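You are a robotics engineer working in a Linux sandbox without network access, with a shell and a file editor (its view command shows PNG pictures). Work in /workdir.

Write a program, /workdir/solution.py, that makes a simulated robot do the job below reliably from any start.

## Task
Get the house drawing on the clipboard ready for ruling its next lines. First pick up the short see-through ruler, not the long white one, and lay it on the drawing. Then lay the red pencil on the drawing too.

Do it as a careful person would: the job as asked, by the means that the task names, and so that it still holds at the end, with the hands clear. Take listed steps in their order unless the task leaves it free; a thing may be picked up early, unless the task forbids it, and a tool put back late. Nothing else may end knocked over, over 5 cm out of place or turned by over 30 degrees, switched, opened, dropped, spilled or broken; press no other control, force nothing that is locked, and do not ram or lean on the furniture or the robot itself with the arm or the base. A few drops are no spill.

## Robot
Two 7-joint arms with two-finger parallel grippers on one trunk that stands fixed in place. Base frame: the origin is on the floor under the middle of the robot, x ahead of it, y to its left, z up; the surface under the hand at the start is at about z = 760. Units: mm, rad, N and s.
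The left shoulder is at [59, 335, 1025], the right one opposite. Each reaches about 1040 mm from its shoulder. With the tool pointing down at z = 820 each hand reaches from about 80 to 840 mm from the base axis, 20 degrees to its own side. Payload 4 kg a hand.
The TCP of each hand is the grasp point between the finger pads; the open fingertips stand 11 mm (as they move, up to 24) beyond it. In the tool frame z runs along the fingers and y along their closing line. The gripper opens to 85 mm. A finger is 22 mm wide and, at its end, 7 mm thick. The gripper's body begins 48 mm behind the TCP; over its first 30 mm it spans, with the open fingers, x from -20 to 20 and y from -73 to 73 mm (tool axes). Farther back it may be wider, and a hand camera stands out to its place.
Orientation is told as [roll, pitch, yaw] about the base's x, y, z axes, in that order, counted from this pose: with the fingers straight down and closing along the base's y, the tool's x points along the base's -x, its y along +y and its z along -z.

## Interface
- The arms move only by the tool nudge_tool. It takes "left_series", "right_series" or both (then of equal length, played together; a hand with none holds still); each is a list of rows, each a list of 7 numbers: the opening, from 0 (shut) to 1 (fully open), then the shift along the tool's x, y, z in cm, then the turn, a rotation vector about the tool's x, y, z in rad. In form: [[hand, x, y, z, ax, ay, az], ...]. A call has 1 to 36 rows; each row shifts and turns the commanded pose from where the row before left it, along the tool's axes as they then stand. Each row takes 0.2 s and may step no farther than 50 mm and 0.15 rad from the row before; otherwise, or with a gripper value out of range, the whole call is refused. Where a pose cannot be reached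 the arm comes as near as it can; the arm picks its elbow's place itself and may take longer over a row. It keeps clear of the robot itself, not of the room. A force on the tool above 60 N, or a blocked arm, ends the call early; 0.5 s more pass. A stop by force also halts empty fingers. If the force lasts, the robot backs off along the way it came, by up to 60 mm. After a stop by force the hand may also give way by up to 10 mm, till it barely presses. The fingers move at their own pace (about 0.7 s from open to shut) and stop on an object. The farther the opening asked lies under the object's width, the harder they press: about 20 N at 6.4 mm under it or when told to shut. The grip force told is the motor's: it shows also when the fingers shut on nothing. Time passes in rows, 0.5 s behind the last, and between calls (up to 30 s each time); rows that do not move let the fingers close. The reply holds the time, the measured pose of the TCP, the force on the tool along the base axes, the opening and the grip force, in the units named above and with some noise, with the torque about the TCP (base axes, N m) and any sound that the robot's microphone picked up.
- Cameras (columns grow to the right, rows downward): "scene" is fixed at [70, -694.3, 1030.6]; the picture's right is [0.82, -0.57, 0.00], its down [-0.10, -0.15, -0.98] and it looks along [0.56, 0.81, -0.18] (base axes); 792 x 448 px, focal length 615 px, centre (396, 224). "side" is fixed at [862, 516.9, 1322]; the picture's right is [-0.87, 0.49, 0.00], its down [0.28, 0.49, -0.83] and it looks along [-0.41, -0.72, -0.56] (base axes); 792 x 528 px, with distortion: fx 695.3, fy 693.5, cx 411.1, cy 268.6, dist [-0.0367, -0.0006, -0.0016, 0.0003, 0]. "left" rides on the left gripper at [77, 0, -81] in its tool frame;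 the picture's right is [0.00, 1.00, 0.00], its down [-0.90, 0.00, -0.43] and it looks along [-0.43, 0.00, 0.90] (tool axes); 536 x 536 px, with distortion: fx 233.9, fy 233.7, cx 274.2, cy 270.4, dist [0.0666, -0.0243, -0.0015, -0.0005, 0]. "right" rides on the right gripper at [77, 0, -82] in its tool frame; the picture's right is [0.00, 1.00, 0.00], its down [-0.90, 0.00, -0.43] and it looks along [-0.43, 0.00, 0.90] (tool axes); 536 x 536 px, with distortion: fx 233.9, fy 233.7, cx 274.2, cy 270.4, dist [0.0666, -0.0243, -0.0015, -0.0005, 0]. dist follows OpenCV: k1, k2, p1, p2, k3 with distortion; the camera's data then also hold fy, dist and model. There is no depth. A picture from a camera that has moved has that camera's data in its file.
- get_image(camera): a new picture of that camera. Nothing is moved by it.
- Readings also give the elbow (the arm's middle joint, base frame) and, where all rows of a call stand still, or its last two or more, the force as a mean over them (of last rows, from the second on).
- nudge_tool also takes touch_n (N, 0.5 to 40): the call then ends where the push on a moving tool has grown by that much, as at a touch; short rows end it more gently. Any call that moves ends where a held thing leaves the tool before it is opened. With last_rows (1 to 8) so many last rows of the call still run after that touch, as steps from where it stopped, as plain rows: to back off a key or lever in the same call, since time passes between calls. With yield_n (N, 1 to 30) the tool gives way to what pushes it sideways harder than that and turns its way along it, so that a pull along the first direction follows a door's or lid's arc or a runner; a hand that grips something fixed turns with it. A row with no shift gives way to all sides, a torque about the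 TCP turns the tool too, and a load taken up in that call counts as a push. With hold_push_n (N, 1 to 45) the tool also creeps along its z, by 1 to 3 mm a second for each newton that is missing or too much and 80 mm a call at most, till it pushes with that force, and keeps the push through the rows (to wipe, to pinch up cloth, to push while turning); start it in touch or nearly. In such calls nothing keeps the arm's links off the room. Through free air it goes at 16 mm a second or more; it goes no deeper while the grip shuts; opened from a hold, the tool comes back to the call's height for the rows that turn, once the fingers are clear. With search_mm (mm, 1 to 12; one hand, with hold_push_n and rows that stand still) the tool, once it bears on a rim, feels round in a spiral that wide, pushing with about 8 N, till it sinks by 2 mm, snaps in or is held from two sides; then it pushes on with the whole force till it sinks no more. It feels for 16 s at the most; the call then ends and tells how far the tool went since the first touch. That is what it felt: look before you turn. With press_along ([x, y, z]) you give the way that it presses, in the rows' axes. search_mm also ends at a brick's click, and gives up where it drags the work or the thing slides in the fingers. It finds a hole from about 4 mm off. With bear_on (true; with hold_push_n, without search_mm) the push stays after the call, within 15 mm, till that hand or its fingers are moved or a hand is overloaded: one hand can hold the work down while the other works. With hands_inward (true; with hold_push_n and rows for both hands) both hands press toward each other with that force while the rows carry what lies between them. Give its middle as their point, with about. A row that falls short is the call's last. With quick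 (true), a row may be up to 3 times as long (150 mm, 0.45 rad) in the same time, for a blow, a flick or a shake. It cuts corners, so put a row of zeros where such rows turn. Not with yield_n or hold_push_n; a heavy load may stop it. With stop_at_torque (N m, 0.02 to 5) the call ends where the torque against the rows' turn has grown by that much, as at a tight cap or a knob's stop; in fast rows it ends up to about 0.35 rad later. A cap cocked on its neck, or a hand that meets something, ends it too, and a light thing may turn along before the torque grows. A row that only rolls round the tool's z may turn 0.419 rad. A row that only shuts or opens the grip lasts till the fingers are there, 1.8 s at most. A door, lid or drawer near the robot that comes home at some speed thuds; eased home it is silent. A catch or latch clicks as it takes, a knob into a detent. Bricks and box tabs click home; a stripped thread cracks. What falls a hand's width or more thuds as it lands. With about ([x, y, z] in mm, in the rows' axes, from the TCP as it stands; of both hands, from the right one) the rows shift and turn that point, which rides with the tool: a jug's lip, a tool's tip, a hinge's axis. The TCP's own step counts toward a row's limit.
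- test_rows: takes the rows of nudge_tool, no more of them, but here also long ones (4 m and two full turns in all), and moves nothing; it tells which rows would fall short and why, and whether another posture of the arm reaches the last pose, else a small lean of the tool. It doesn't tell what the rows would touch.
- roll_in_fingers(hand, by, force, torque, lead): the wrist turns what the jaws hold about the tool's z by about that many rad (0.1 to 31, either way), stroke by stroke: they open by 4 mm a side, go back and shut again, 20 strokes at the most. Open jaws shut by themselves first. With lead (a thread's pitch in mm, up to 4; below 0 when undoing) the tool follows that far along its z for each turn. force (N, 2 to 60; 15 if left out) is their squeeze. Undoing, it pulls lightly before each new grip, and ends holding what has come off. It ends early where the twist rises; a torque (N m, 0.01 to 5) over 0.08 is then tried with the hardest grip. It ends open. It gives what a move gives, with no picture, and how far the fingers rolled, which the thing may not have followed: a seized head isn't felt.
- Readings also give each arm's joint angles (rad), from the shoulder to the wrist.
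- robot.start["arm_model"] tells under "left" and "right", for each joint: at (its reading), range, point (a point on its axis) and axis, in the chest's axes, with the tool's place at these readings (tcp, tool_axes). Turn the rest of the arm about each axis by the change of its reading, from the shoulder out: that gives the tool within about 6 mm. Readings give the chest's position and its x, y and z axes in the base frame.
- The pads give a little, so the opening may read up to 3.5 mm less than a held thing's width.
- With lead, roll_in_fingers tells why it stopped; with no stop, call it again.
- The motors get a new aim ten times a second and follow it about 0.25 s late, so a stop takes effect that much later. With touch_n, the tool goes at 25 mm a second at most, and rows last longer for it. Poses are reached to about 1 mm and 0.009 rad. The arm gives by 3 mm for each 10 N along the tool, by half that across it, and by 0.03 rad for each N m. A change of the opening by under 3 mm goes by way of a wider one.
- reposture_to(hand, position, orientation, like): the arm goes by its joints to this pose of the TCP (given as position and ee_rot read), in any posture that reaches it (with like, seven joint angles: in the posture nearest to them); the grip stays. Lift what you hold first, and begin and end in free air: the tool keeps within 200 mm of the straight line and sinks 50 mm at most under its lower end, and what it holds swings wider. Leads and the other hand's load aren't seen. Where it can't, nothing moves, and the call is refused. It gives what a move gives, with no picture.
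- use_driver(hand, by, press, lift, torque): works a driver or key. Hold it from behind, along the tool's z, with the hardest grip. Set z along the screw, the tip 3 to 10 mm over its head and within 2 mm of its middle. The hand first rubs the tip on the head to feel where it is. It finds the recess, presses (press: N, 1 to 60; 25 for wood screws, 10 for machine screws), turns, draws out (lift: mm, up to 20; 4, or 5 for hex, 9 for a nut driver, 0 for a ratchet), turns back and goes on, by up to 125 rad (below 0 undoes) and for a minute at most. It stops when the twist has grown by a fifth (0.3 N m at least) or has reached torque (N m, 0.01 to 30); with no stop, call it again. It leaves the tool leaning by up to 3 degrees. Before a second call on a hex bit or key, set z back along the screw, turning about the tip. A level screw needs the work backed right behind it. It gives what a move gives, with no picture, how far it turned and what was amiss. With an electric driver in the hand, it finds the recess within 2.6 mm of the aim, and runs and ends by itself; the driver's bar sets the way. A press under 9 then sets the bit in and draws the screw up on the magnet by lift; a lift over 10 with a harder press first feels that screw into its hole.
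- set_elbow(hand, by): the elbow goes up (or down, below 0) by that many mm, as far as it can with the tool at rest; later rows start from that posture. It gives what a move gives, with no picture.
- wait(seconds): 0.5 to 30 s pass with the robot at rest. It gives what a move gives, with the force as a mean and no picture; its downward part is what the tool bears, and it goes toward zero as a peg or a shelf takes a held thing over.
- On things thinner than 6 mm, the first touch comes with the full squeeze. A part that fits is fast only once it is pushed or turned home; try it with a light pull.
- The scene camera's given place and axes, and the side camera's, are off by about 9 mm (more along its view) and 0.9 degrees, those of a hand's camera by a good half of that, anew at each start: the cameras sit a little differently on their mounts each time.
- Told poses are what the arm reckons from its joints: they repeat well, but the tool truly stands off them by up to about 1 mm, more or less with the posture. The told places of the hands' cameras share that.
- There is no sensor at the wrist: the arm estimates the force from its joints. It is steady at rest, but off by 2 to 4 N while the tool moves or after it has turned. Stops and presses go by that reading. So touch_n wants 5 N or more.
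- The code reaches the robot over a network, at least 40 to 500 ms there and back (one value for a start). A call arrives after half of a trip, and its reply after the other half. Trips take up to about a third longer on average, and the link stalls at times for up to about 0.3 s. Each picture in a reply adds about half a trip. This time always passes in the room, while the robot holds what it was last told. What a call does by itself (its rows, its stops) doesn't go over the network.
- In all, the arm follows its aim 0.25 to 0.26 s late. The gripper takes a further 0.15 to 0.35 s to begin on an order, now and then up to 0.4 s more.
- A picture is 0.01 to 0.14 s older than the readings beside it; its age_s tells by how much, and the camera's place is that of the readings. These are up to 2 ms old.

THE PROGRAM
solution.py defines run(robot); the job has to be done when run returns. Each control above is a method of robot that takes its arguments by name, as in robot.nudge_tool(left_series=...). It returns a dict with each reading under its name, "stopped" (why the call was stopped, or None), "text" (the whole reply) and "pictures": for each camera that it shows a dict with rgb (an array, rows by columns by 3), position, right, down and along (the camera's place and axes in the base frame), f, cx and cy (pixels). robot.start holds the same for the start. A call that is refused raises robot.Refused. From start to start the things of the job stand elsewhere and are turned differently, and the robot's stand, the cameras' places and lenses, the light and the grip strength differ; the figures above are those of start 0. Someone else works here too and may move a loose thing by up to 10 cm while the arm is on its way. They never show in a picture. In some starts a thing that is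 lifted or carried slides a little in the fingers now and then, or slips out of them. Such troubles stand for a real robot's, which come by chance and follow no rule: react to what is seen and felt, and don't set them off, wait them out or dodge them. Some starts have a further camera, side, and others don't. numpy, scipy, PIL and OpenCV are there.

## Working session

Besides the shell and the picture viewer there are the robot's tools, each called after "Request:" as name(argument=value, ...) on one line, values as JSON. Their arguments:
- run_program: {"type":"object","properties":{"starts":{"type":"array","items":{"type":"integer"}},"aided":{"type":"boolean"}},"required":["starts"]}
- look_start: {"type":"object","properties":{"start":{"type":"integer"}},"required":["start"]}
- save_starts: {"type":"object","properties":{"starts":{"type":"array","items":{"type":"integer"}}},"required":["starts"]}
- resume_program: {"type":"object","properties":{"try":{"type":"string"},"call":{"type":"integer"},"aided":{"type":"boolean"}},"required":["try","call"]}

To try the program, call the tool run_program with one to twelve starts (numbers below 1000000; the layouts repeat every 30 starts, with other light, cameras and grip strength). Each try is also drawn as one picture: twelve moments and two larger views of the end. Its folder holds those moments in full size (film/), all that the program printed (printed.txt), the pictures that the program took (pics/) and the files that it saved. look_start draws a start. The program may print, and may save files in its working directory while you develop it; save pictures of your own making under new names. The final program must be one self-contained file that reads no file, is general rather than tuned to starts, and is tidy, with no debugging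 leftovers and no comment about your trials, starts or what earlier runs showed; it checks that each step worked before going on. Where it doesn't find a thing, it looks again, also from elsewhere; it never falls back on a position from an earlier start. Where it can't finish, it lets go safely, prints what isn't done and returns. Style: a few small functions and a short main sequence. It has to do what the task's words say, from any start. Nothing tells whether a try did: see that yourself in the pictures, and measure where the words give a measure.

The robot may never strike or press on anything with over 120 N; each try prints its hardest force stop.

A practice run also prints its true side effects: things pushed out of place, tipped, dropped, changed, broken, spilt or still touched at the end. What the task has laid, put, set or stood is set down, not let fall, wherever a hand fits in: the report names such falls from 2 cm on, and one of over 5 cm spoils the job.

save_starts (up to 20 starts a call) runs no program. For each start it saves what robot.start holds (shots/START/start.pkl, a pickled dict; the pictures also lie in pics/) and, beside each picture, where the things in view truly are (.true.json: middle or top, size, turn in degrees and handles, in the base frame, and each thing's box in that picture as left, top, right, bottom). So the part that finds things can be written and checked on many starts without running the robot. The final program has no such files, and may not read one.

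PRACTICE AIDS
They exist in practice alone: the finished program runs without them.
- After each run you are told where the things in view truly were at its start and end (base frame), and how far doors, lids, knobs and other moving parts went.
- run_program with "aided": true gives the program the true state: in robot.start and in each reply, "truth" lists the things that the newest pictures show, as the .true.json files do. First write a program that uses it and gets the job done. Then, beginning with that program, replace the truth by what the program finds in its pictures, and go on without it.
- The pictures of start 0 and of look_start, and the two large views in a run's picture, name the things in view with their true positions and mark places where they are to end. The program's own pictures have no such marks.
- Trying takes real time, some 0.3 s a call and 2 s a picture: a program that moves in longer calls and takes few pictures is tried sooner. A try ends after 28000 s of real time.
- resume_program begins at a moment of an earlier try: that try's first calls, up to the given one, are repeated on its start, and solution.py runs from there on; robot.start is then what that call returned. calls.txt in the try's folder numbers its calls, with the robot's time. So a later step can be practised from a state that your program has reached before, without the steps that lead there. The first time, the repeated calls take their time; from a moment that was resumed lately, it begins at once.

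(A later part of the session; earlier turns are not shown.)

Request:
run_program(starts=[130,131,132,133,134,135,136,137,138,139])

```text
start 130: the program ran to its end; ended at 151 s after 76 calls; force stops 0; side effects: none; picture: runs/033_start130/film.png
truly, at the start (base frame, mm): short ruler middle [507.0, 81.0, 761.0], turned 155.0 degrees; house drawing middle [760.0, 50.0, 764.0], its own corners [[655.0, 198.0, 763.0], [655.0, -97.0, 776.0], [865.0, -98.0, 765.0], [865.0, 198.0, 763.0]], 100% lying open; two B pencil middle [445.0, -318.0, 764.0], turned 129.0 degrees; eraser middle [670.0, -390.0, 766.0], turned -20.0 degrees; hard pencil middle [700.0, -450.0, 764.0], turned -8.0 degrees; soft pencil middle [695.0, -485.0, 764.0], turned 3.0 degrees; scrap paper sheet middle [785.0, -206.0, 760.0], its own corners [[637.0, -99.0, 760.0], [635.0, -309.0, 760.0], [932.0, -312.0, 760.0], [934.0, -102.0, 760.0]], 100% lying open; wire clip middle [765.0, 188.0, 766.0], turned to 0.4 degrees (shut -1.0, open 75.0); clipboard middle [764.0, 73.0, 764.0], turned -90.0 degrees; colour pencil middle [890.0, -385.0, 764.0], turned 1.0 degrees; colour pencil middle [900.0, -350.0, 764.0], turned -2.0 degrees; shavings drawer middle [766.0, -615.0, 781.0], slid to 0.0 (shut 0.0, open 50.0); pencil pot middle [807.0, 357.0, 810.0], turned -90.0 degrees; sharpener crank middle [770.0, -684.0, 819.0], turned to 0.0 degrees (shut 0.0, open 360.0)
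truly, at the end (base frame, mm): short ruler middle [759.0, 71.0, 764.0], turned 180.0 degrees; house drawing middle [760.0, 50.0, 764.0], its own corners [[655.0, 199.0, 763.0], [655.0, -97.0, 775.0], [865.0, -98.0, 765.0], [865.0, 199.0, 763.0]], 100% lying open; two B pencil middle [758.0, 20.0, 767.0], turned 179.0 degrees; eraser middle [670.0, -390.0, 766.0], turned -20.0 degrees; hard pencil middle [700.0, -450.0, 764.0], turned -8.0 degrees; soft pencil middle [695.0, -485.0, 764.0], turned 3.0 degrees; wire clip middle [765.0, 188.0, 766.0], turned to 0.4 degrees (shut -1.0, open 75.0); pencil pot middle [807.0, 357.0, 810.0], turned -90.0 degrees
truly, parts that move: wire clip turns from -1 (shut) to 75 (open) degrees: 0.4 at the start, 0.4 to 0.4 on the way, 0.4 at the end; shavings drawer slides from 0 (shut) to 50 (open) mm: 0 at the start, 0 to 0 on the way, 0 at the end; sharpener crank turns from 0 (shut) to 360 (open) degrees: 0 at the start, 0 to 0 on the way, 0 at the end; lamp head turns from -25 (shut) to 20 (open) degrees: 0 at the start, 0 to 0 on the way, 0 at the end
The short ruler does not lie right between the fingers.
The short ruler and the red pencil lie on the drawing.

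start 131: the program ran to its end; ended at 147 s after 78 calls; force stops 0; side effects: none; picture: runs/033_start131/film.png
truly, at the start (base frame, mm): short ruler middle [448.0, 89.0, 761.0], turned 172.0 degrees; house drawing middle [810.0, 50.0, 764.0], its own corners [[705.0, 198.0, 763.0], [705.0, -97.0, 776.0], [915.0, -99.0, 765.0], [915.0, 198.0, 763.0]], 100% lying open; two B pencil middle [535.0, -6.0, 764.0], turned -161.0 degrees; eraser middle [720.0, -390.0, 766.0], turned -20.0 degrees; wire clip middle [815.0, 188.0, 766.0], turned to 0.4 degrees (shut -1.0, open 75.0); pencil pot middle [857.0, 357.0, 810.0], turned -90.0 degrees; scrap paper sheet middle [835.0, -206.0, 760.0], its own corners [[687.0, -99.0, 760.0], [685.0, -309.0, 760.0], [982.0, -312.0, 760.0], [984.0, -102.0, 760.0]], 100% lying open; clipboard middle [814.0, 73.0, 764.0], turned -90.0 degrees; hard pencil middle [750.0, -450.0, 764.0], turned -8.0 degrees
truly, at the end (base frame, mm): short ruler middle [813.0, 71.0, 764.0], turned -180.0 degrees; house drawing middle [810.0, 50.0, 764.0], its own corners [[705.0, 198.0, 763.0], [705.0, -97.0, 775.0], [915.0, -99.0, 765.0], [915.0, 198.0, 763.0]], 100% lying open; two B pencil middle [808.0, 20.0, 767.0], turned -180.0 degrees; eraser middle [720.0, -390.0, 766.0], turned -20.0 degrees; hard pencil middle [750.0, -450.0, 764.0], turned -8.0 degrees; soft pencil middle [745.0, -485.0, 764.0], turned 3.0 degrees
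truly, parts that move: wire clip turns from -1 (shut) to 75 (open) degrees: 0.4 at the start, 0.4 to 0.4 on the way, 0.4 at the end
The short ruler does not lie right between the fingers.
The short ruler and the red pencil lie on the drawing.

start 132: the program ran to its end; ended at 145 s after 61 calls; force stops 0; side effects: none; picture: runs/033_start132/film.png
truly, at the start (base frame, mm): short ruler middle [410.0, 145.0, 761.0], turned 38.0 degrees; house drawing middle [760.0, 50.0, 764.0], its own corners [[655.0, 198.0, 763.0], [655.0, -97.0, 776.0], [865.0, -99.0, 765.0], [865.0, 198.0, 763.0]], 100% lying open; two B pencil middle [467.0, -245.0, 764.0], turned 122.0 degrees; eraser middle [670.0, -390.0, 766.0], turned -20.0 degrees; eraser drawer middle [547.0, -357.0, 659.0], slid to 0.0 (shut 0.0, open 320.0); scrap paper sheet middle [785.0, -206.0, 760.0], its own corners [[637.0, -99.0, 760.0], [635.0, -309.0, 760.0], [932.0, -312.0, 760.0], [934.0, -102.0, 760.0]], 100% lying open; hard pencil middle [700.0, -450.0, 764.0], turned -8.0 degrees; wire clip middle [765.0, 188.0, 766.0], turned to 0.4 degrees (shut -1.0, open 75.0); soft pencil middle [695.0, -485.0, 764.0], turned 3.0 degrees; clipboard middle [764.0, 73.0, 764.0], turned -90.0 degrees; pencil pot middle [807.0, 357.0, 810.0], turned -90.0 degrees; instrument drawer middle [547.0, 50.0, 659.0], slid to 0.0 (shut 0.0, open 320.0)
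truly, at the end (base frame, mm): short ruler middle [761.0, 71.0, 764.0], turned 0.0 degrees; house drawing middle [760.0, 50.0, 764.0], its own corners [[655.0, 198.0, 763.0], [655.0, -97.0, 775.0], [865.0, -99.0, 765.0], [865.0, 198.0, 763.0]], 100% lying open; two B pencil middle [758.0, 22.0, 767.0], turned 179.0 degrees; eraser middle [670.0, -390.0, 766.0], turned -20.0 degrees; eraser drawer middle [547.0, -357.0, 659.0], slid to 0.0 (shut 0.0, open 320.0); hard pencil middle [700.0, -450.0, 764.0], turned -8.0 degrees; soft pencil middle [695.0, -485.0, 764.0], turned 3.0 degrees; wire clip middle [765.0, 188.0, 766.0], turned to 0.4 degrees (shut -1.0, open 75.0); pencil pot middle [807.0, 357.0, 810.0], turned -90.0 degrees
truly, parts that move: eraser drawer slides from 0 (shut) to 320 (open) mm: 0 at the start, 0 to 0 on the way, 0 at the end; wire clip turns from -1 (shut) to 75 (open) degrees: 0.4 at the start, 0.4 to 0.4 on the way, 0.4 at the end; instrument drawer slides from 0 (shut) to 320 (open) mm: 0 at the start, 0 to 0 on the way, 0 at the end; ink pad lid turns from 0 (shut) to 172 (open) degrees: 172 at the start, 172 to 172 on the way, 172 at the end
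The short ruler and the red pencil lie on the drawing.

start 133: the program ran to its end; ended at 147 s after 64 calls; force stops 0; side effects: none; picture: runs/033_start133/film.png
truly, at the start (base frame, mm): short ruler middle [570.0, 313.0, 761.0], turned -153.0 degrees; house drawing middle [760.0, 50.0, 764.0], its own corners [[655.0, 198.0, 763.0], [655.0, -97.0, 776.0], [865.0, -98.0, 765.0], [865.0, 198.0, 763.0]], 100% lying open; two B pencil middle [542.0, -3.0, 764.0], turned 40.0 degrees; wire clip middle [765.0, 188.0, 766.0], turned to 0.4 degrees (shut -1.0, open 75.0); pencil pot middle [807.0, 357.0, 810.0], turned -90.0 degrees; instrument drawer middle [547.0, 50.0, 659.0], slid to 0.0 (shut 0.0, open 320.0); lamp head middle [700.0, 664.0, 1061.0], turned to 0.0 degrees (shut -25.0, open 20.0)
truly, at the end (base frame, mm): short ruler middle [761.0, 70.0, 764.0], turned 180.0 degrees; house drawing middle [760.0, 50.0, 764.0], its own corners [[655.0, 199.0, 763.0], [655.0, -97.0, 775.0], [865.0, -98.0, 765.0], [865.0, 199.0, 763.0]], 100% lying open; two B pencil middle [763.0, 22.0, 767.0], turned 0.0 degrees; eraser middle [670.0, -390.0, 766.0], turned -20.0 degrees; eraser drawer middle [547.0, -357.0, 659.0], slid to 0.0 (shut 0.0, open 320.0); hard pencil middle [700.0, -450.0, 764.0], turned -8.0 degrees; soft pencil middle [695.0, -485.0, 764.0], turned 3.0 degrees; wire clip middle [765.0, 188.0, 766.0], turned to 0.4 degrees (shut -1.0, open 75.0); pencil pot middle [807.0, 357.0, 810.0], turned -90.0 degrees
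truly, parts that move: wire clip turns from -1 (shut) to 75 (open) degrees: 0.4 at the start, 0.4 to 0.4 on the way, 0.4 at the end; instrument drawer slides from 0 (shut) to 320 (open) mm: 0 at the start, 0 to 0 on the way, 0 at the end; lamp head turns from -25 (shut) to 20 (open) degrees: 0 at the start, 0 to 0 on the way, 0 at the end; eraser drawer slides from 0 (shut) to 320 (open) mm: 0 at the start, 0 to 0 on the way, 0 at the end; lamp switch turns from -10 (shut) to 10 (open) degrees: 10 at the start, 10 to 10 on the way, 10 at the end; ink pad lid turns from 0 (shut) to 172 (open) degrees: 172 at the start, 172 to 172 on the way, 172 at the end
The short ruler and the red pencil lie on the drawing.

start 134: the program ran to its end; ended at 139 s after 61 calls; force stops 0; side effects: none; picture: runs/033_start134/film.png
truly, at the start (base frame, mm): short ruler middle [615.0, 342.0, 761.0], turned -100.0 degrees; house drawing middle [760.0, 0.0, 764.0], its own corners [[655.0, 148.0, 763.0], [655.0, -147.0, 776.0], [865.0, -149.0, 765.0], [865.0, 148.0, 763.0]], 100% lying open; two B pencil middle [565.0, 85.0, 764.0], turned -90.0 degrees; pencil pot middle [807.0, 307.0, 810.0], turned -90.0 degrees; lamp head middle [700.0, 614.0, 1061.0], turned to 0.0 degrees (shut -25.0, open 20.0); wire clip middle [765.0, 138.0, 766.0], turned to 0.4 degrees (shut -1.0, open 75.0); lamp switch middle [668.0, 607.0, 793.0], turned to 10.0 degrees (shut -10.0, open 10.0); scrap paper sheet middle [785.0, -256.0, 760.0], its own corners [[637.0, -149.0, 760.0], [635.0, -359.0, 760.0], [932.0, -362.0, 760.0], [934.0, -152.0, 760.0]], 100% lying open; instrument drawer middle [547.0, 0.0, 659.0], slid to 0.0 (shut 0.0, open 320.0); clipboard middle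 [764.0, 23.0, 764.0], turned -90.0 degrees; drawing lamp middle [700.0, 635.0, 922.0], turned -90.0 degrees; eraser middle [670.0, -440.0, 766.0], turned -20.0 degrees; eraser drawer middle [547.0, -407.0, 659.0], slid to 0.0 (shut 0.0, open 320.0)
truly, at the end (base frame, mm): short ruler middle [761.0, 22.0, 764.0], turned 180.0 degrees; house drawing middle [760.0, 0.0, 764.0], its own corners [[655.0, 148.0, 763.0], [655.0, -147.0, 775.0], [865.0, -149.0, 765.0], [865.0, 148.0, 763.0]], 100% lying open; two B pencil middle [759.0, -26.0, 767.0], turned -179.0 degrees; eraser middle [670.0, -440.0, 766.0], turned -20.0 degrees; eraser drawer middle [547.0, -407.0, 659.0], slid to 0.0 (shut 0.0, open 320.0); hard pencil middle [700.0, -500.0, 764.0], turned -8.0 degrees; lamp head middle [700.0, 614.0, 1061.0], turned to 0.0 degrees (shut -25.0, open 20.0); soft pencil middle [695.0, -535.0, 764.0], turned 3.0 degrees; lamp switch middle [668.0, 607.0, 793.0], turned to 10.0 degrees (shut -10.0, open 10.0); pencil pot middle [807.0, 307.0, 810.0], turned -90.0 degrees; scrap paper sheet middle [785.0, -256.0, 760.0], its own corners [[637.0, -149.0, 760.0], [635.0, -359.0, 760.0], [932.0, -362.0, 760.0], [934.0, -152.0, 760.0]], 100% lying open
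truly, parts that move: lamp head turns from -25 (shut) to 20 (open) degrees: 0 at the start, 0 to 0 on the way, 0 at the end; wire clip turns from -1 (shut) to 75 (open) degrees: 0.4 at the start, 0.4 to 0.4 on the way, 0.4 at the end; lamp switch turns from -10 (shut) to 10 (open) degrees: 10 at the start, 10 to 10 on the way, 10 at the end; instrument drawer slides from 0 (shut) to 320 (open) mm: 0 at the start, 0 to 0 on the way, 0 at the end; eraser drawer slides from 0 (shut) to 320 (open) mm: 0 at the start, 0 to 0 on the way, 0 at the end; ink pad lid turns from 0 (shut) to 172 (open) degrees: 172 at the start, 172 to 172 on the way, 172 at the end
The short ruler and the red pencil lie on the drawing.

start 135: the program ran to its end; ended at 296 s after 136 calls; force stops 0; side effects: none; picture: runs/033_start135/film.png
truly, at the start (base frame, mm): short ruler middle [403.0, 84.0, 761.0], turned -75.0 degrees; house drawing middle [760.0, -50.0, 764.0], its own corners [[655.0, 98.0, 763.0], [655.0, -197.0, 776.0], [865.0, -199.0, 765.0], [865.0, 98.0, 763.0]], 100% lying open; two B pencil middle [546.0, -382.0, 764.0], turned -170.0 degrees; eraser middle [670.0, -490.0, 766.0], turned -20.0 degrees; scrap paper sheet middle [785.0, -306.0, 760.0], its own corners [[637.0, -199.0, 760.0], [635.0, -409.0, 760.0], [932.0, -412.0, 760.0], [934.0, -202.0, 760.0]], 100% lying open; hard pencil middle [700.0, -550.0, 764.0], turned -8.0 degrees; soft pencil middle [695.0, -585.0, 764.0], turned 3.0 degrees; colour pencil middle [900.0, -450.0, 764.0], turned -2.0 degrees; colour pencil middle [890.0, -485.0, 764.0], turned 1.0 degrees; wire clip middle [765.0, 88.0, 766.0], turned to 0.4 degrees (shut -1.0, open 75.0)
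truly, at the end (base frame, mm): short ruler middle [758.0, -30.0, 764.0], turned -180.0 degrees; house drawing middle [760.0, -50.0, 764.0], its own corners [[655.0, 98.0, 763.0], [655.0, -197.0, 775.0], [865.0, -199.0, 765.0], [865.0, 98.0, 763.0]], 100% lying open; two B pencil middle [757.0, -78.0, 767.0], turned -180.0 degrees; lamp head middle [700.0, 564.0, 1061.0], turned to 0.0 degrees (shut -25.0, open 20.0); eraser middle [670.0, -490.0, 766.0], turned -20.0 degrees; lamp switch middle [668.0, 557.0, 793.0], turned to 10.0 degrees (shut -10.0, open 10.0); hard pencil middle [700.0, -550.0, 764.0], turned -8.0 degrees; drawing lamp middle [700.0, 585.0, 922.0], turned -90.0 degrees; scrap paper sheet middle [785.0, -306.0, 760.0], its own corners [[637.0, -199.0, 760.0], [635.0, -409.0, 760.0], [932.0, -412.0, 760.0], [934.0, -202.0, 760.0]], 100% lying open; pencil pot middle [807.0, 257.0, 810.0], turned -90.0 degrees
truly, parts that move: wire clip turns from -1 (shut) to 75 (open) degrees: 0.4 at the start, 0.4 to 0.4 on the way, 0.4 at the end; lamp head turns from -25 (shut) to 20 (open) degrees: 0 at the start, 0 to 0 on the way, 0 at the end; lamp switch turns from -10 (shut) to 10 (open) degrees: 10 at the start, 10 to 10 on the way, 10 at the end; shavings drawer slides from 0 (shut) to 50 (open) mm: 0 at the start, 0 to 0 on the way, 0 at the end
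The short ruler does not lie right between the fingers.
The short ruler slipped out on the way.
The short ruler slipped out on the way.
The red pencil slipped out on the way.
The short ruler and the red pencil lie on the drawing.

start 136: the program ran to its end; ended at 222 s after 113 calls; force stops 0; side effects: none; picture: runs/033_start136/film.png
truly, at the start (base frame, mm): short ruler middle [622.0, -79.0, 761.0], turned -90.0 degrees; house drawing middle [760.0, -50.0, 764.0], its own corners [[655.0, 98.0, 763.0], [655.0, -197.0, 775.0], [865.0, -199.0, 765.0], [865.0, 98.0, 763.0]], 100% lying open; two B pencil middle [535.0, -79.0, 764.0], turned -19.0 degrees; scrap paper sheet middle [785.0, -306.0, 760.0], its own corners [[637.0, -199.0, 760.0], [635.0, -409.0, 760.0], [932.0, -412.0, 760.0], [934.0, -202.0, 760.0]], 100% lying open; eraser middle [670.0, -490.0, 766.0], turned -20.0 degrees; clipboard middle [764.0, -27.0, 764.0], turned -90.0 degrees; wire clip middle [765.0, 88.0, 766.0], turned to 0.4 degrees (shut -1.0, open 75.0)
truly, at the end (base frame, mm): short ruler middle [764.0, -27.0, 764.0], turned -15.0 degrees; house drawing middle [760.0, -50.0, 764.0], its own corners [[655.0, 98.0, 763.0], [655.0, -197.0, 775.0], [865.0, -199.0, 765.0], [865.0, 98.0, 763.0]], 100% lying open; two B pencil middle [761.0, -80.0, 767.0], turned -15.0 degrees; lamp head middle [700.0, 564.0, 1061.0], turned to 0.0 degrees (shut -25.0, open 20.0); eraser middle [670.0, -490.0, 766.0], turned -20.0 degrees; lamp switch middle [668.0, 557.0, 793.0], turned to 10.0 degrees (shut -10.0, open 10.0); hard pencil middle [700.0, -550.0, 764.0], turned -8.0 degrees; drawing lamp middle [700.0, 585.0, 922.0], turned -90.0 degrees; scrap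 paper sheet middle [785.0, -306.0, 760.0], its own corners [[637.0, -199.0, 760.0], [635.0, -409.0, 760.0], [932.0, -412.0, 760.0], [934.0, -202.0, 760.0]], 100% lying open; pencil pot middle [807.0, 257.0, 810.0], turned -90.0 degrees
truly, parts that move: wire clip turns from -1 (shut) to 75 (open) degrees: 0.4 at the start, 0.4 to 0.4 on the way, 0.4 at the end; lamp head turns from -25 (shut) to 20 (open) degrees: 0 at the start, 0 to 0 on the way, 0 at the end; lamp switch turns from -10 (shut) to 10 (open) degrees: 10 at the start, 10 to 10 on the way, 10 at the end
The fingers missed the short ruler.
The short ruler does not lie right between the fingers.
The fingers missed the short ruler.
The short ruler and the red pencil lie on the drawing.

start 137: the program ran to its end; ended at 206 s after 83 calls; force stops 0; side effects: none; picture: runs/033_start137/film.png
truly, at the start (base frame, mm): short ruler middle [389.0, 40.0, 761.0], turned 50.0 degrees; house drawing middle [760.0, 50.0, 764.0], its own corners [[655.0, 198.0, 763.0], [655.0, -97.0, 776.0], [865.0, -99.0, 765.0], [865.0, 198.0, 763.0]], 100% lying open; two B pencil middle [400.0, -226.0, 764.0], turned 6.0 degrees; eraser middle [670.0, -390.0, 766.0], turned -20.0 degrees; scrap paper sheet middle [785.0, -206.0, 760.0], its own corners [[637.0, -99.0, 760.0], [635.0, -309.0, 760.0], [932.0, -312.0, 760.0], [934.0, -102.0, 760.0]], 100% lying open; hard pencil middle [700.0, -450.0, 764.0], turned -8.0 degrees; soft pencil middle [695.0, -485.0, 764.0], turned 3.0 degrees; wire clip middle [765.0, 188.0, 766.0], turned to 0.4 degrees (shut -1.0, open 75.0); clipboard middle [764.0, 73.0, 764.0], turned -90.0 degrees; colour pencil middle [900.0, -350.0, 764.0], turned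 -2.0 degrees; colour pencil middle [890.0, -385.0, 764.0], turned 1.0 degrees; pencil pot middle [807.0, 357.0, 810.0], turned -90.0 degrees; shavings drawer middle [766.0, -615.0, 781.0], slid to 0.0 (shut 0.0, open 50.0)
truly, at the end (base frame, mm): short ruler middle [760.0, 72.0, 764.0], turned 30.0 degrees; house drawing middle [760.0, 50.0, 764.0], its own corners [[655.0, 198.0, 763.0], [655.0, -97.0, 776.0], [865.0, -99.0, 765.0], [865.0, 198.0, 763.0]], 100% lying open; two B pencil middle [739.0, 14.0, 767.0], turned 30.0 degrees; eraser middle [670.0, -390.0, 766.0], turned -20.0 degrees; hard pencil middle [700.0, -450.0, 764.0], turned -8.0 degrees; soft pencil middle [695.0, -485.0, 764.0], turned 3.0 degrees; wire clip middle [765.0, 188.0, 766.0], turned to 0.4 degrees (shut -1.0, open 75.0); pencil pot middle [807.0, 357.0, 810.0], turned -90.0 degrees
truly, parts that move: wire clip turns from -1 (shut) to 75 (open) degrees: 0.4 at the start, 0.4 to 0.4 on the way, 0.4 at the end; shavings drawer slides from 0 (shut) to 50 (open) mm: 0 at the start, 0 to 0 on the way, 0 at the end
The short ruler slipped out on the way.
The short ruler and the red pencil lie on the drawing.

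start 138: the program ran to its end; ended at 155 s after 61 calls; force stops 0; side effects: none; picture: runs/033_start138/film.png
truly, at the start (base frame, mm): short ruler middle [430.0, 111.0, 761.0], turned -174.0 degrees; house drawing middle [710.0, 0.0, 764.0], its own corners [[605.0, 148.0, 763.0], [605.0, -147.0, 776.0], [815.0, -148.0, 765.0], [815.0, 148.0, 763.0]], 100% lying open; two B pencil middle [348.0, 10.0, 764.0], turned 0.0 degrees; pencil pot middle [757.0, 307.0, 810.0], turned -90.0 degrees; wire clip middle [715.0, 138.0, 766.0], turned to 0.4 degrees (shut -1.0, open 75.0); lamp head middle [650.0, 614.0, 1061.0], turned to 0.0 degrees (shut -25.0, open 20.0); lamp switch middle [618.0, 607.0, 793.0], turned to 10.0 degrees (shut -10.0, open 10.0); clipboard middle [714.0, 23.0, 764.0], turned -90.0 degrees; drawing lamp middle [650.0, 635.0, 922.0], turned -90.0 degrees; broad set square middle [923.0, 369.0, 761.0], turned -82.0 degrees; scrap paper sheet middle [735.0, -256.0, 760.0], its own corners [[587.0, -149.0, 760.0], [585.0, -359.0, 760.0], [882.0, -362.0, 760.0], [884.0, -152.0, 760.0]], 100% lying open
truly, at the end (base frame, mm): short ruler middle [712.0, 22.0, 764.0], turned 179.0 degrees; house drawing middle [710.0, 0.0, 764.0], its own corners [[605.0, 149.0, 763.0], [605.0, -147.0, 775.0], [815.0, -148.0, 765.0], [815.0, 149.0, 763.0]], 100% lying open; two B pencil middle [713.0, -27.0, 767.0], turned 0.0 degrees; eraser middle [620.0, -440.0, 766.0], turned -20.0 degrees; hard pencil middle [650.0, -500.0, 764.0], turned -8.0 degrees; lamp head middle [650.0, 614.0, 1061.0], turned to 0.0 degrees (shut -25.0, open 20.0); soft pencil middle [645.0, -535.0, 764.0], turned 3.0 degrees; pencil pot middle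 [757.0, 307.0, 810.0], turned -90.0 degrees; scrap paper sheet middle [735.0, -256.0, 760.0], its own corners [[587.0, -149.0, 760.0], [585.0, -359.0, 760.0], [882.0, -362.0, 760.0], [884.0, -152.0, 760.0]], 100% lying open; lamp switch middle [618.0, 607.0, 793.0], turned to 10.0 degrees (shut -10.0, open 10.0); wire clip middle [715.0, 138.0, 766.0], turned to 0.4 degrees (shut -1.0, open 75.0); drawing lamp middle [650.0, 635.0, 922.0], turned -90.0 degrees
truly, parts that move: wire clip turns from -1 (shut) to 75 (open) degrees: 0.4 at the start, 0.4 to 0.4 on the way, 0.4 at the end; lamp head turns from -25 (shut) to 20 (open) degrees: 0 at the start, 0 to 0 on the way, 0 at the end; lamp switch turns from -10 (shut) to 10 (open) degrees: 10 at the start, 10 to 10 on the way, 10 at the end; ink pad lid turns from 0 (shut) to 172 (open) degrees: 172 at the start, 172 to 172 on the way, 172 at the end
The short ruler and the red pencil lie on the drawing.

start 139: the program ran to its end; ended at 129 s after 61 calls; force stops 0; side effects: none; picture: runs/033_start139/film.png
truly, at the start (base frame, mm): short ruler middle [372.0, 90.0, 761.0], turned -89.0 degrees; house drawing middle [760.0, 0.0, 764.0], its own corners [[655.0, 148.0, 763.0], [655.0, -147.0, 776.0], [865.0, -149.0, 765.0], [865.0, 148.0, 763.0]], 100% lying open; two B pencil middle [400.0, -274.0, 764.0], turned 89.0 degrees; wire clip middle [765.0, 138.0, 766.0], turned to 0.4 degrees (shut -1.0, open 75.0); eraser middle [670.0, -440.0, 766.0], turned -20.0 degrees; clipboard middle [764.0, 23.0, 764.0], turned -90.0 degrees; pencil pot middle [807.0, 307.0, 810.0], turned -90.0 degrees; scrap paper sheet middle [785.0, -256.0, 760.0], its own corners [[637.0,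 -149.0, 760.0], [635.0, -359.0, 760.0], [932.0, -362.0, 760.0], [934.0, -152.0, 760.0]], 100% lying open; hard pencil middle [700.0, -500.0, 764.0], turned -8.0 degrees; soft pencil middle [695.0, -535.0, 764.0], turned 3.0 degrees
truly, at the end (base frame, mm): short ruler middle [761.0, 22.0, 764.0], turned -165.0 degrees; house drawing middle [760.0, 0.0, 764.0], its own corners [[655.0, 148.0, 763.0], [655.0, -147.0, 776.0], [865.0, -149.0, 765.0], [865.0, 148.0, 763.0]], 100% lying open; two B pencil middle [758.0, -29.0, 767.0], turned -165.0 degrees; eraser middle [670.0, -440.0, 766.0], turned -20.0 degrees; hard pencil middle [700.0, -500.0, 764.0], turned -8.0 degrees; soft pencil middle [695.0, -535.0, 764.0], turned 3.0 degrees; pencil pot middle [807.0, 307.0, 810.0], turned -90.0 degrees; scrap paper sheet middle [785.0, -256.0, 760.0], its own corners [[637.0, -149.0, 760.0], [635.0, -359.0, 760.0], [932.0, -362.0, 760.0], [934.0, -152.0, 760.0]], 100% lying open
truly, parts that move: wire clip turns from -1 (shut) to 75 (open) degrees: 0.4 at the start, 0.4 to 0.4 on the way, 0.4 at the end; lamp switch turns from -10 (shut) to 10 (open) degrees: 10 at the start, 10 to 10 on the way, 10 at the end; ink pad lid turns from 0 (shut) to 172 (open) degrees: 172 at the start, 172 to 172 on the way, 172 at the end
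The short ruler and the red pencil lie on the drawing.
```

View /workdir/runs/033_start135/film.png

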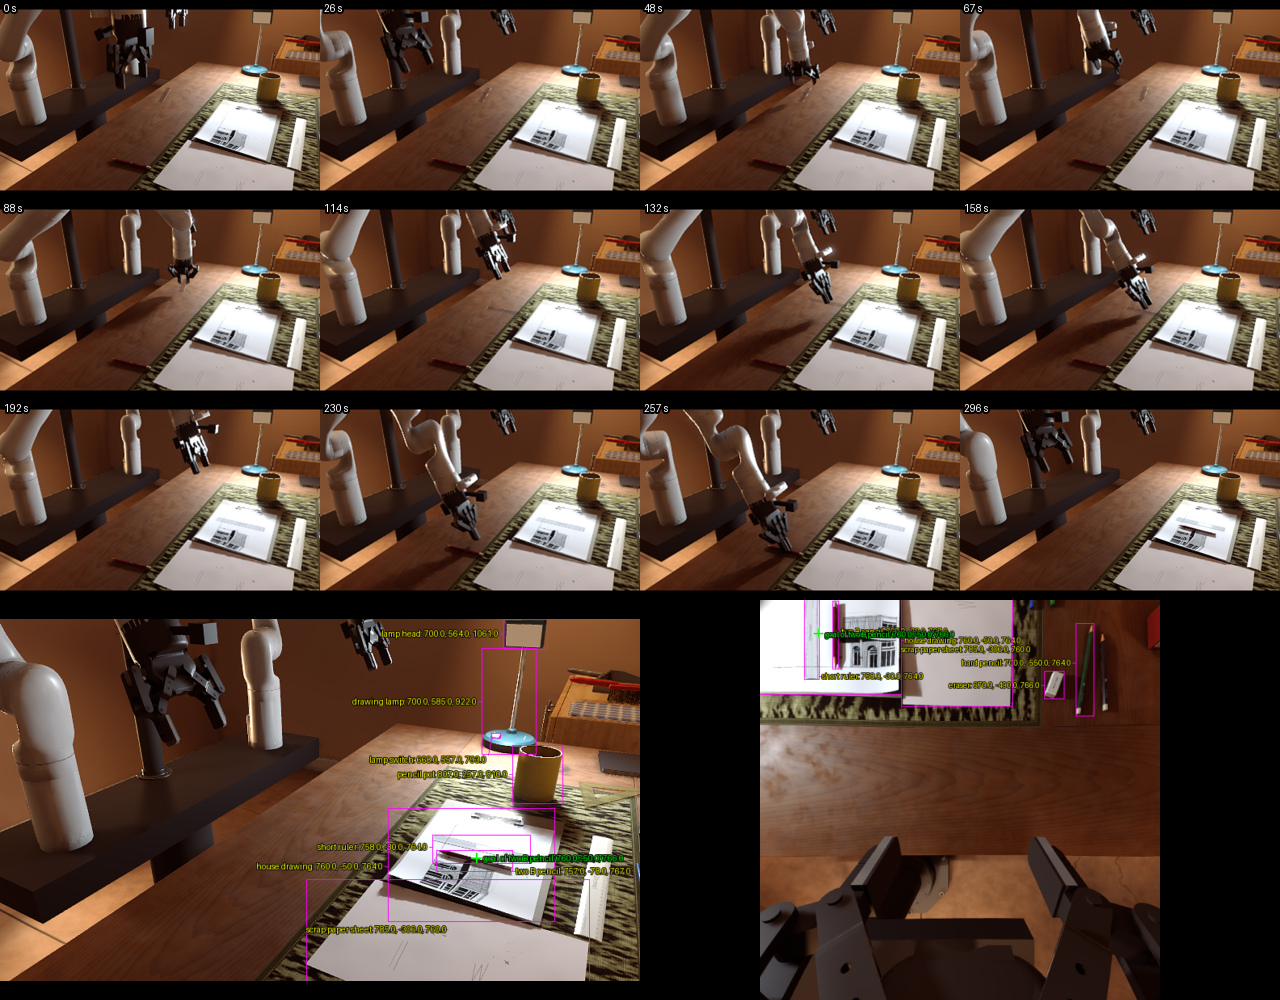

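View /workdir/runs/033_start136/film.png

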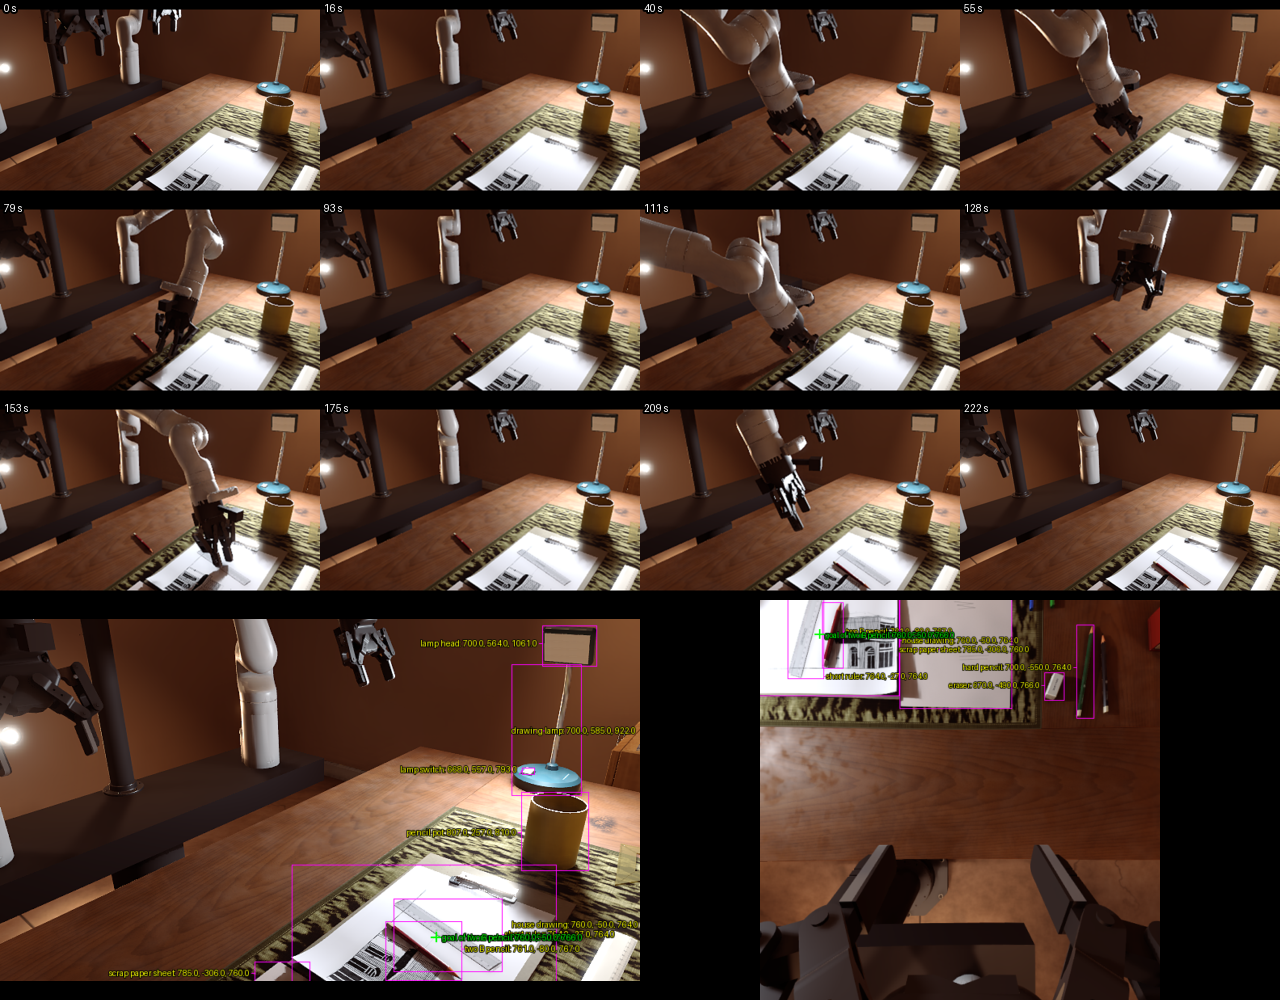

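```bash
cd /workdir && cmp solution.py dev/main_v3.py && echo same; grep -nE "open\(|pickle|truth|_log|imwrite|\.save|trial|start [0-9]" solution.py; python -m pyflakes solution.py 2>&1 | head; for m in "ruler slipped" "pencil slipped" "slipped" "missed" "does not lie"; do echo "$m: $(cat runs/03[123]_*/printed.txt | grep -c "$m") events in $(grep -l "$m" runs/03[123]_*/printed.txt | wc -l) tries"; done; ls -d runs/03[123]_* | wc -l; grep -n "#" solution.py | grep -v -- "-----"
```

```text
same
python3.13: No module named pyflakes
ruler slipped: 5 events in 4 tries
pencil slipped: 3 events in 3 tries
slipped: 8 events in 6 tries
missed: 3 events in 2 tries
does not lie: 13 events in 13 tries
30
18:UNSEEN = 50.0  # stands in for hidden places, so high that nothing stands out beside them
193:SURE, FAINT = 0.55, 0.36  # scores that count anywhere, and only where the thing is expected
261:FINGERTIP = np.array([-11.0, 0.0, 23.0])  # in tool axes: the edge that is lowest when the tool leans
265:TRAVEL_Z = DESK_Z + 130  # an empty hand passes over everything on the desk
266:CARRY_Z = DESK_Z + 42  # a thing is carried low, so that it cannot fall far
404:# The opening on the way down, and those to try for a hold. The thin, bevelled ruler takes only
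405:# a light pinch: under a hard one the fingers ride up over its edges.
408:OVERHANG = {RULER: 30, PENCIL: 0}  # how far an end may stick out over the sheet's side
429:    if hand.pose().z > grasp.z + 1.7:  # a finger stands on something beside it
433:    return hand.rise(1.2 if kind is PENCIL else 0.4 if on_paper else -0.1)  # fingers that press on paper crease it
516:    # x, y toward the hand's own side, height, heading toward that side
608:            if not place:  # it has been moved, or does not show from here
612:            check = place if len(failed) < 3 else None  # the lowered hand may hide too much of it
```

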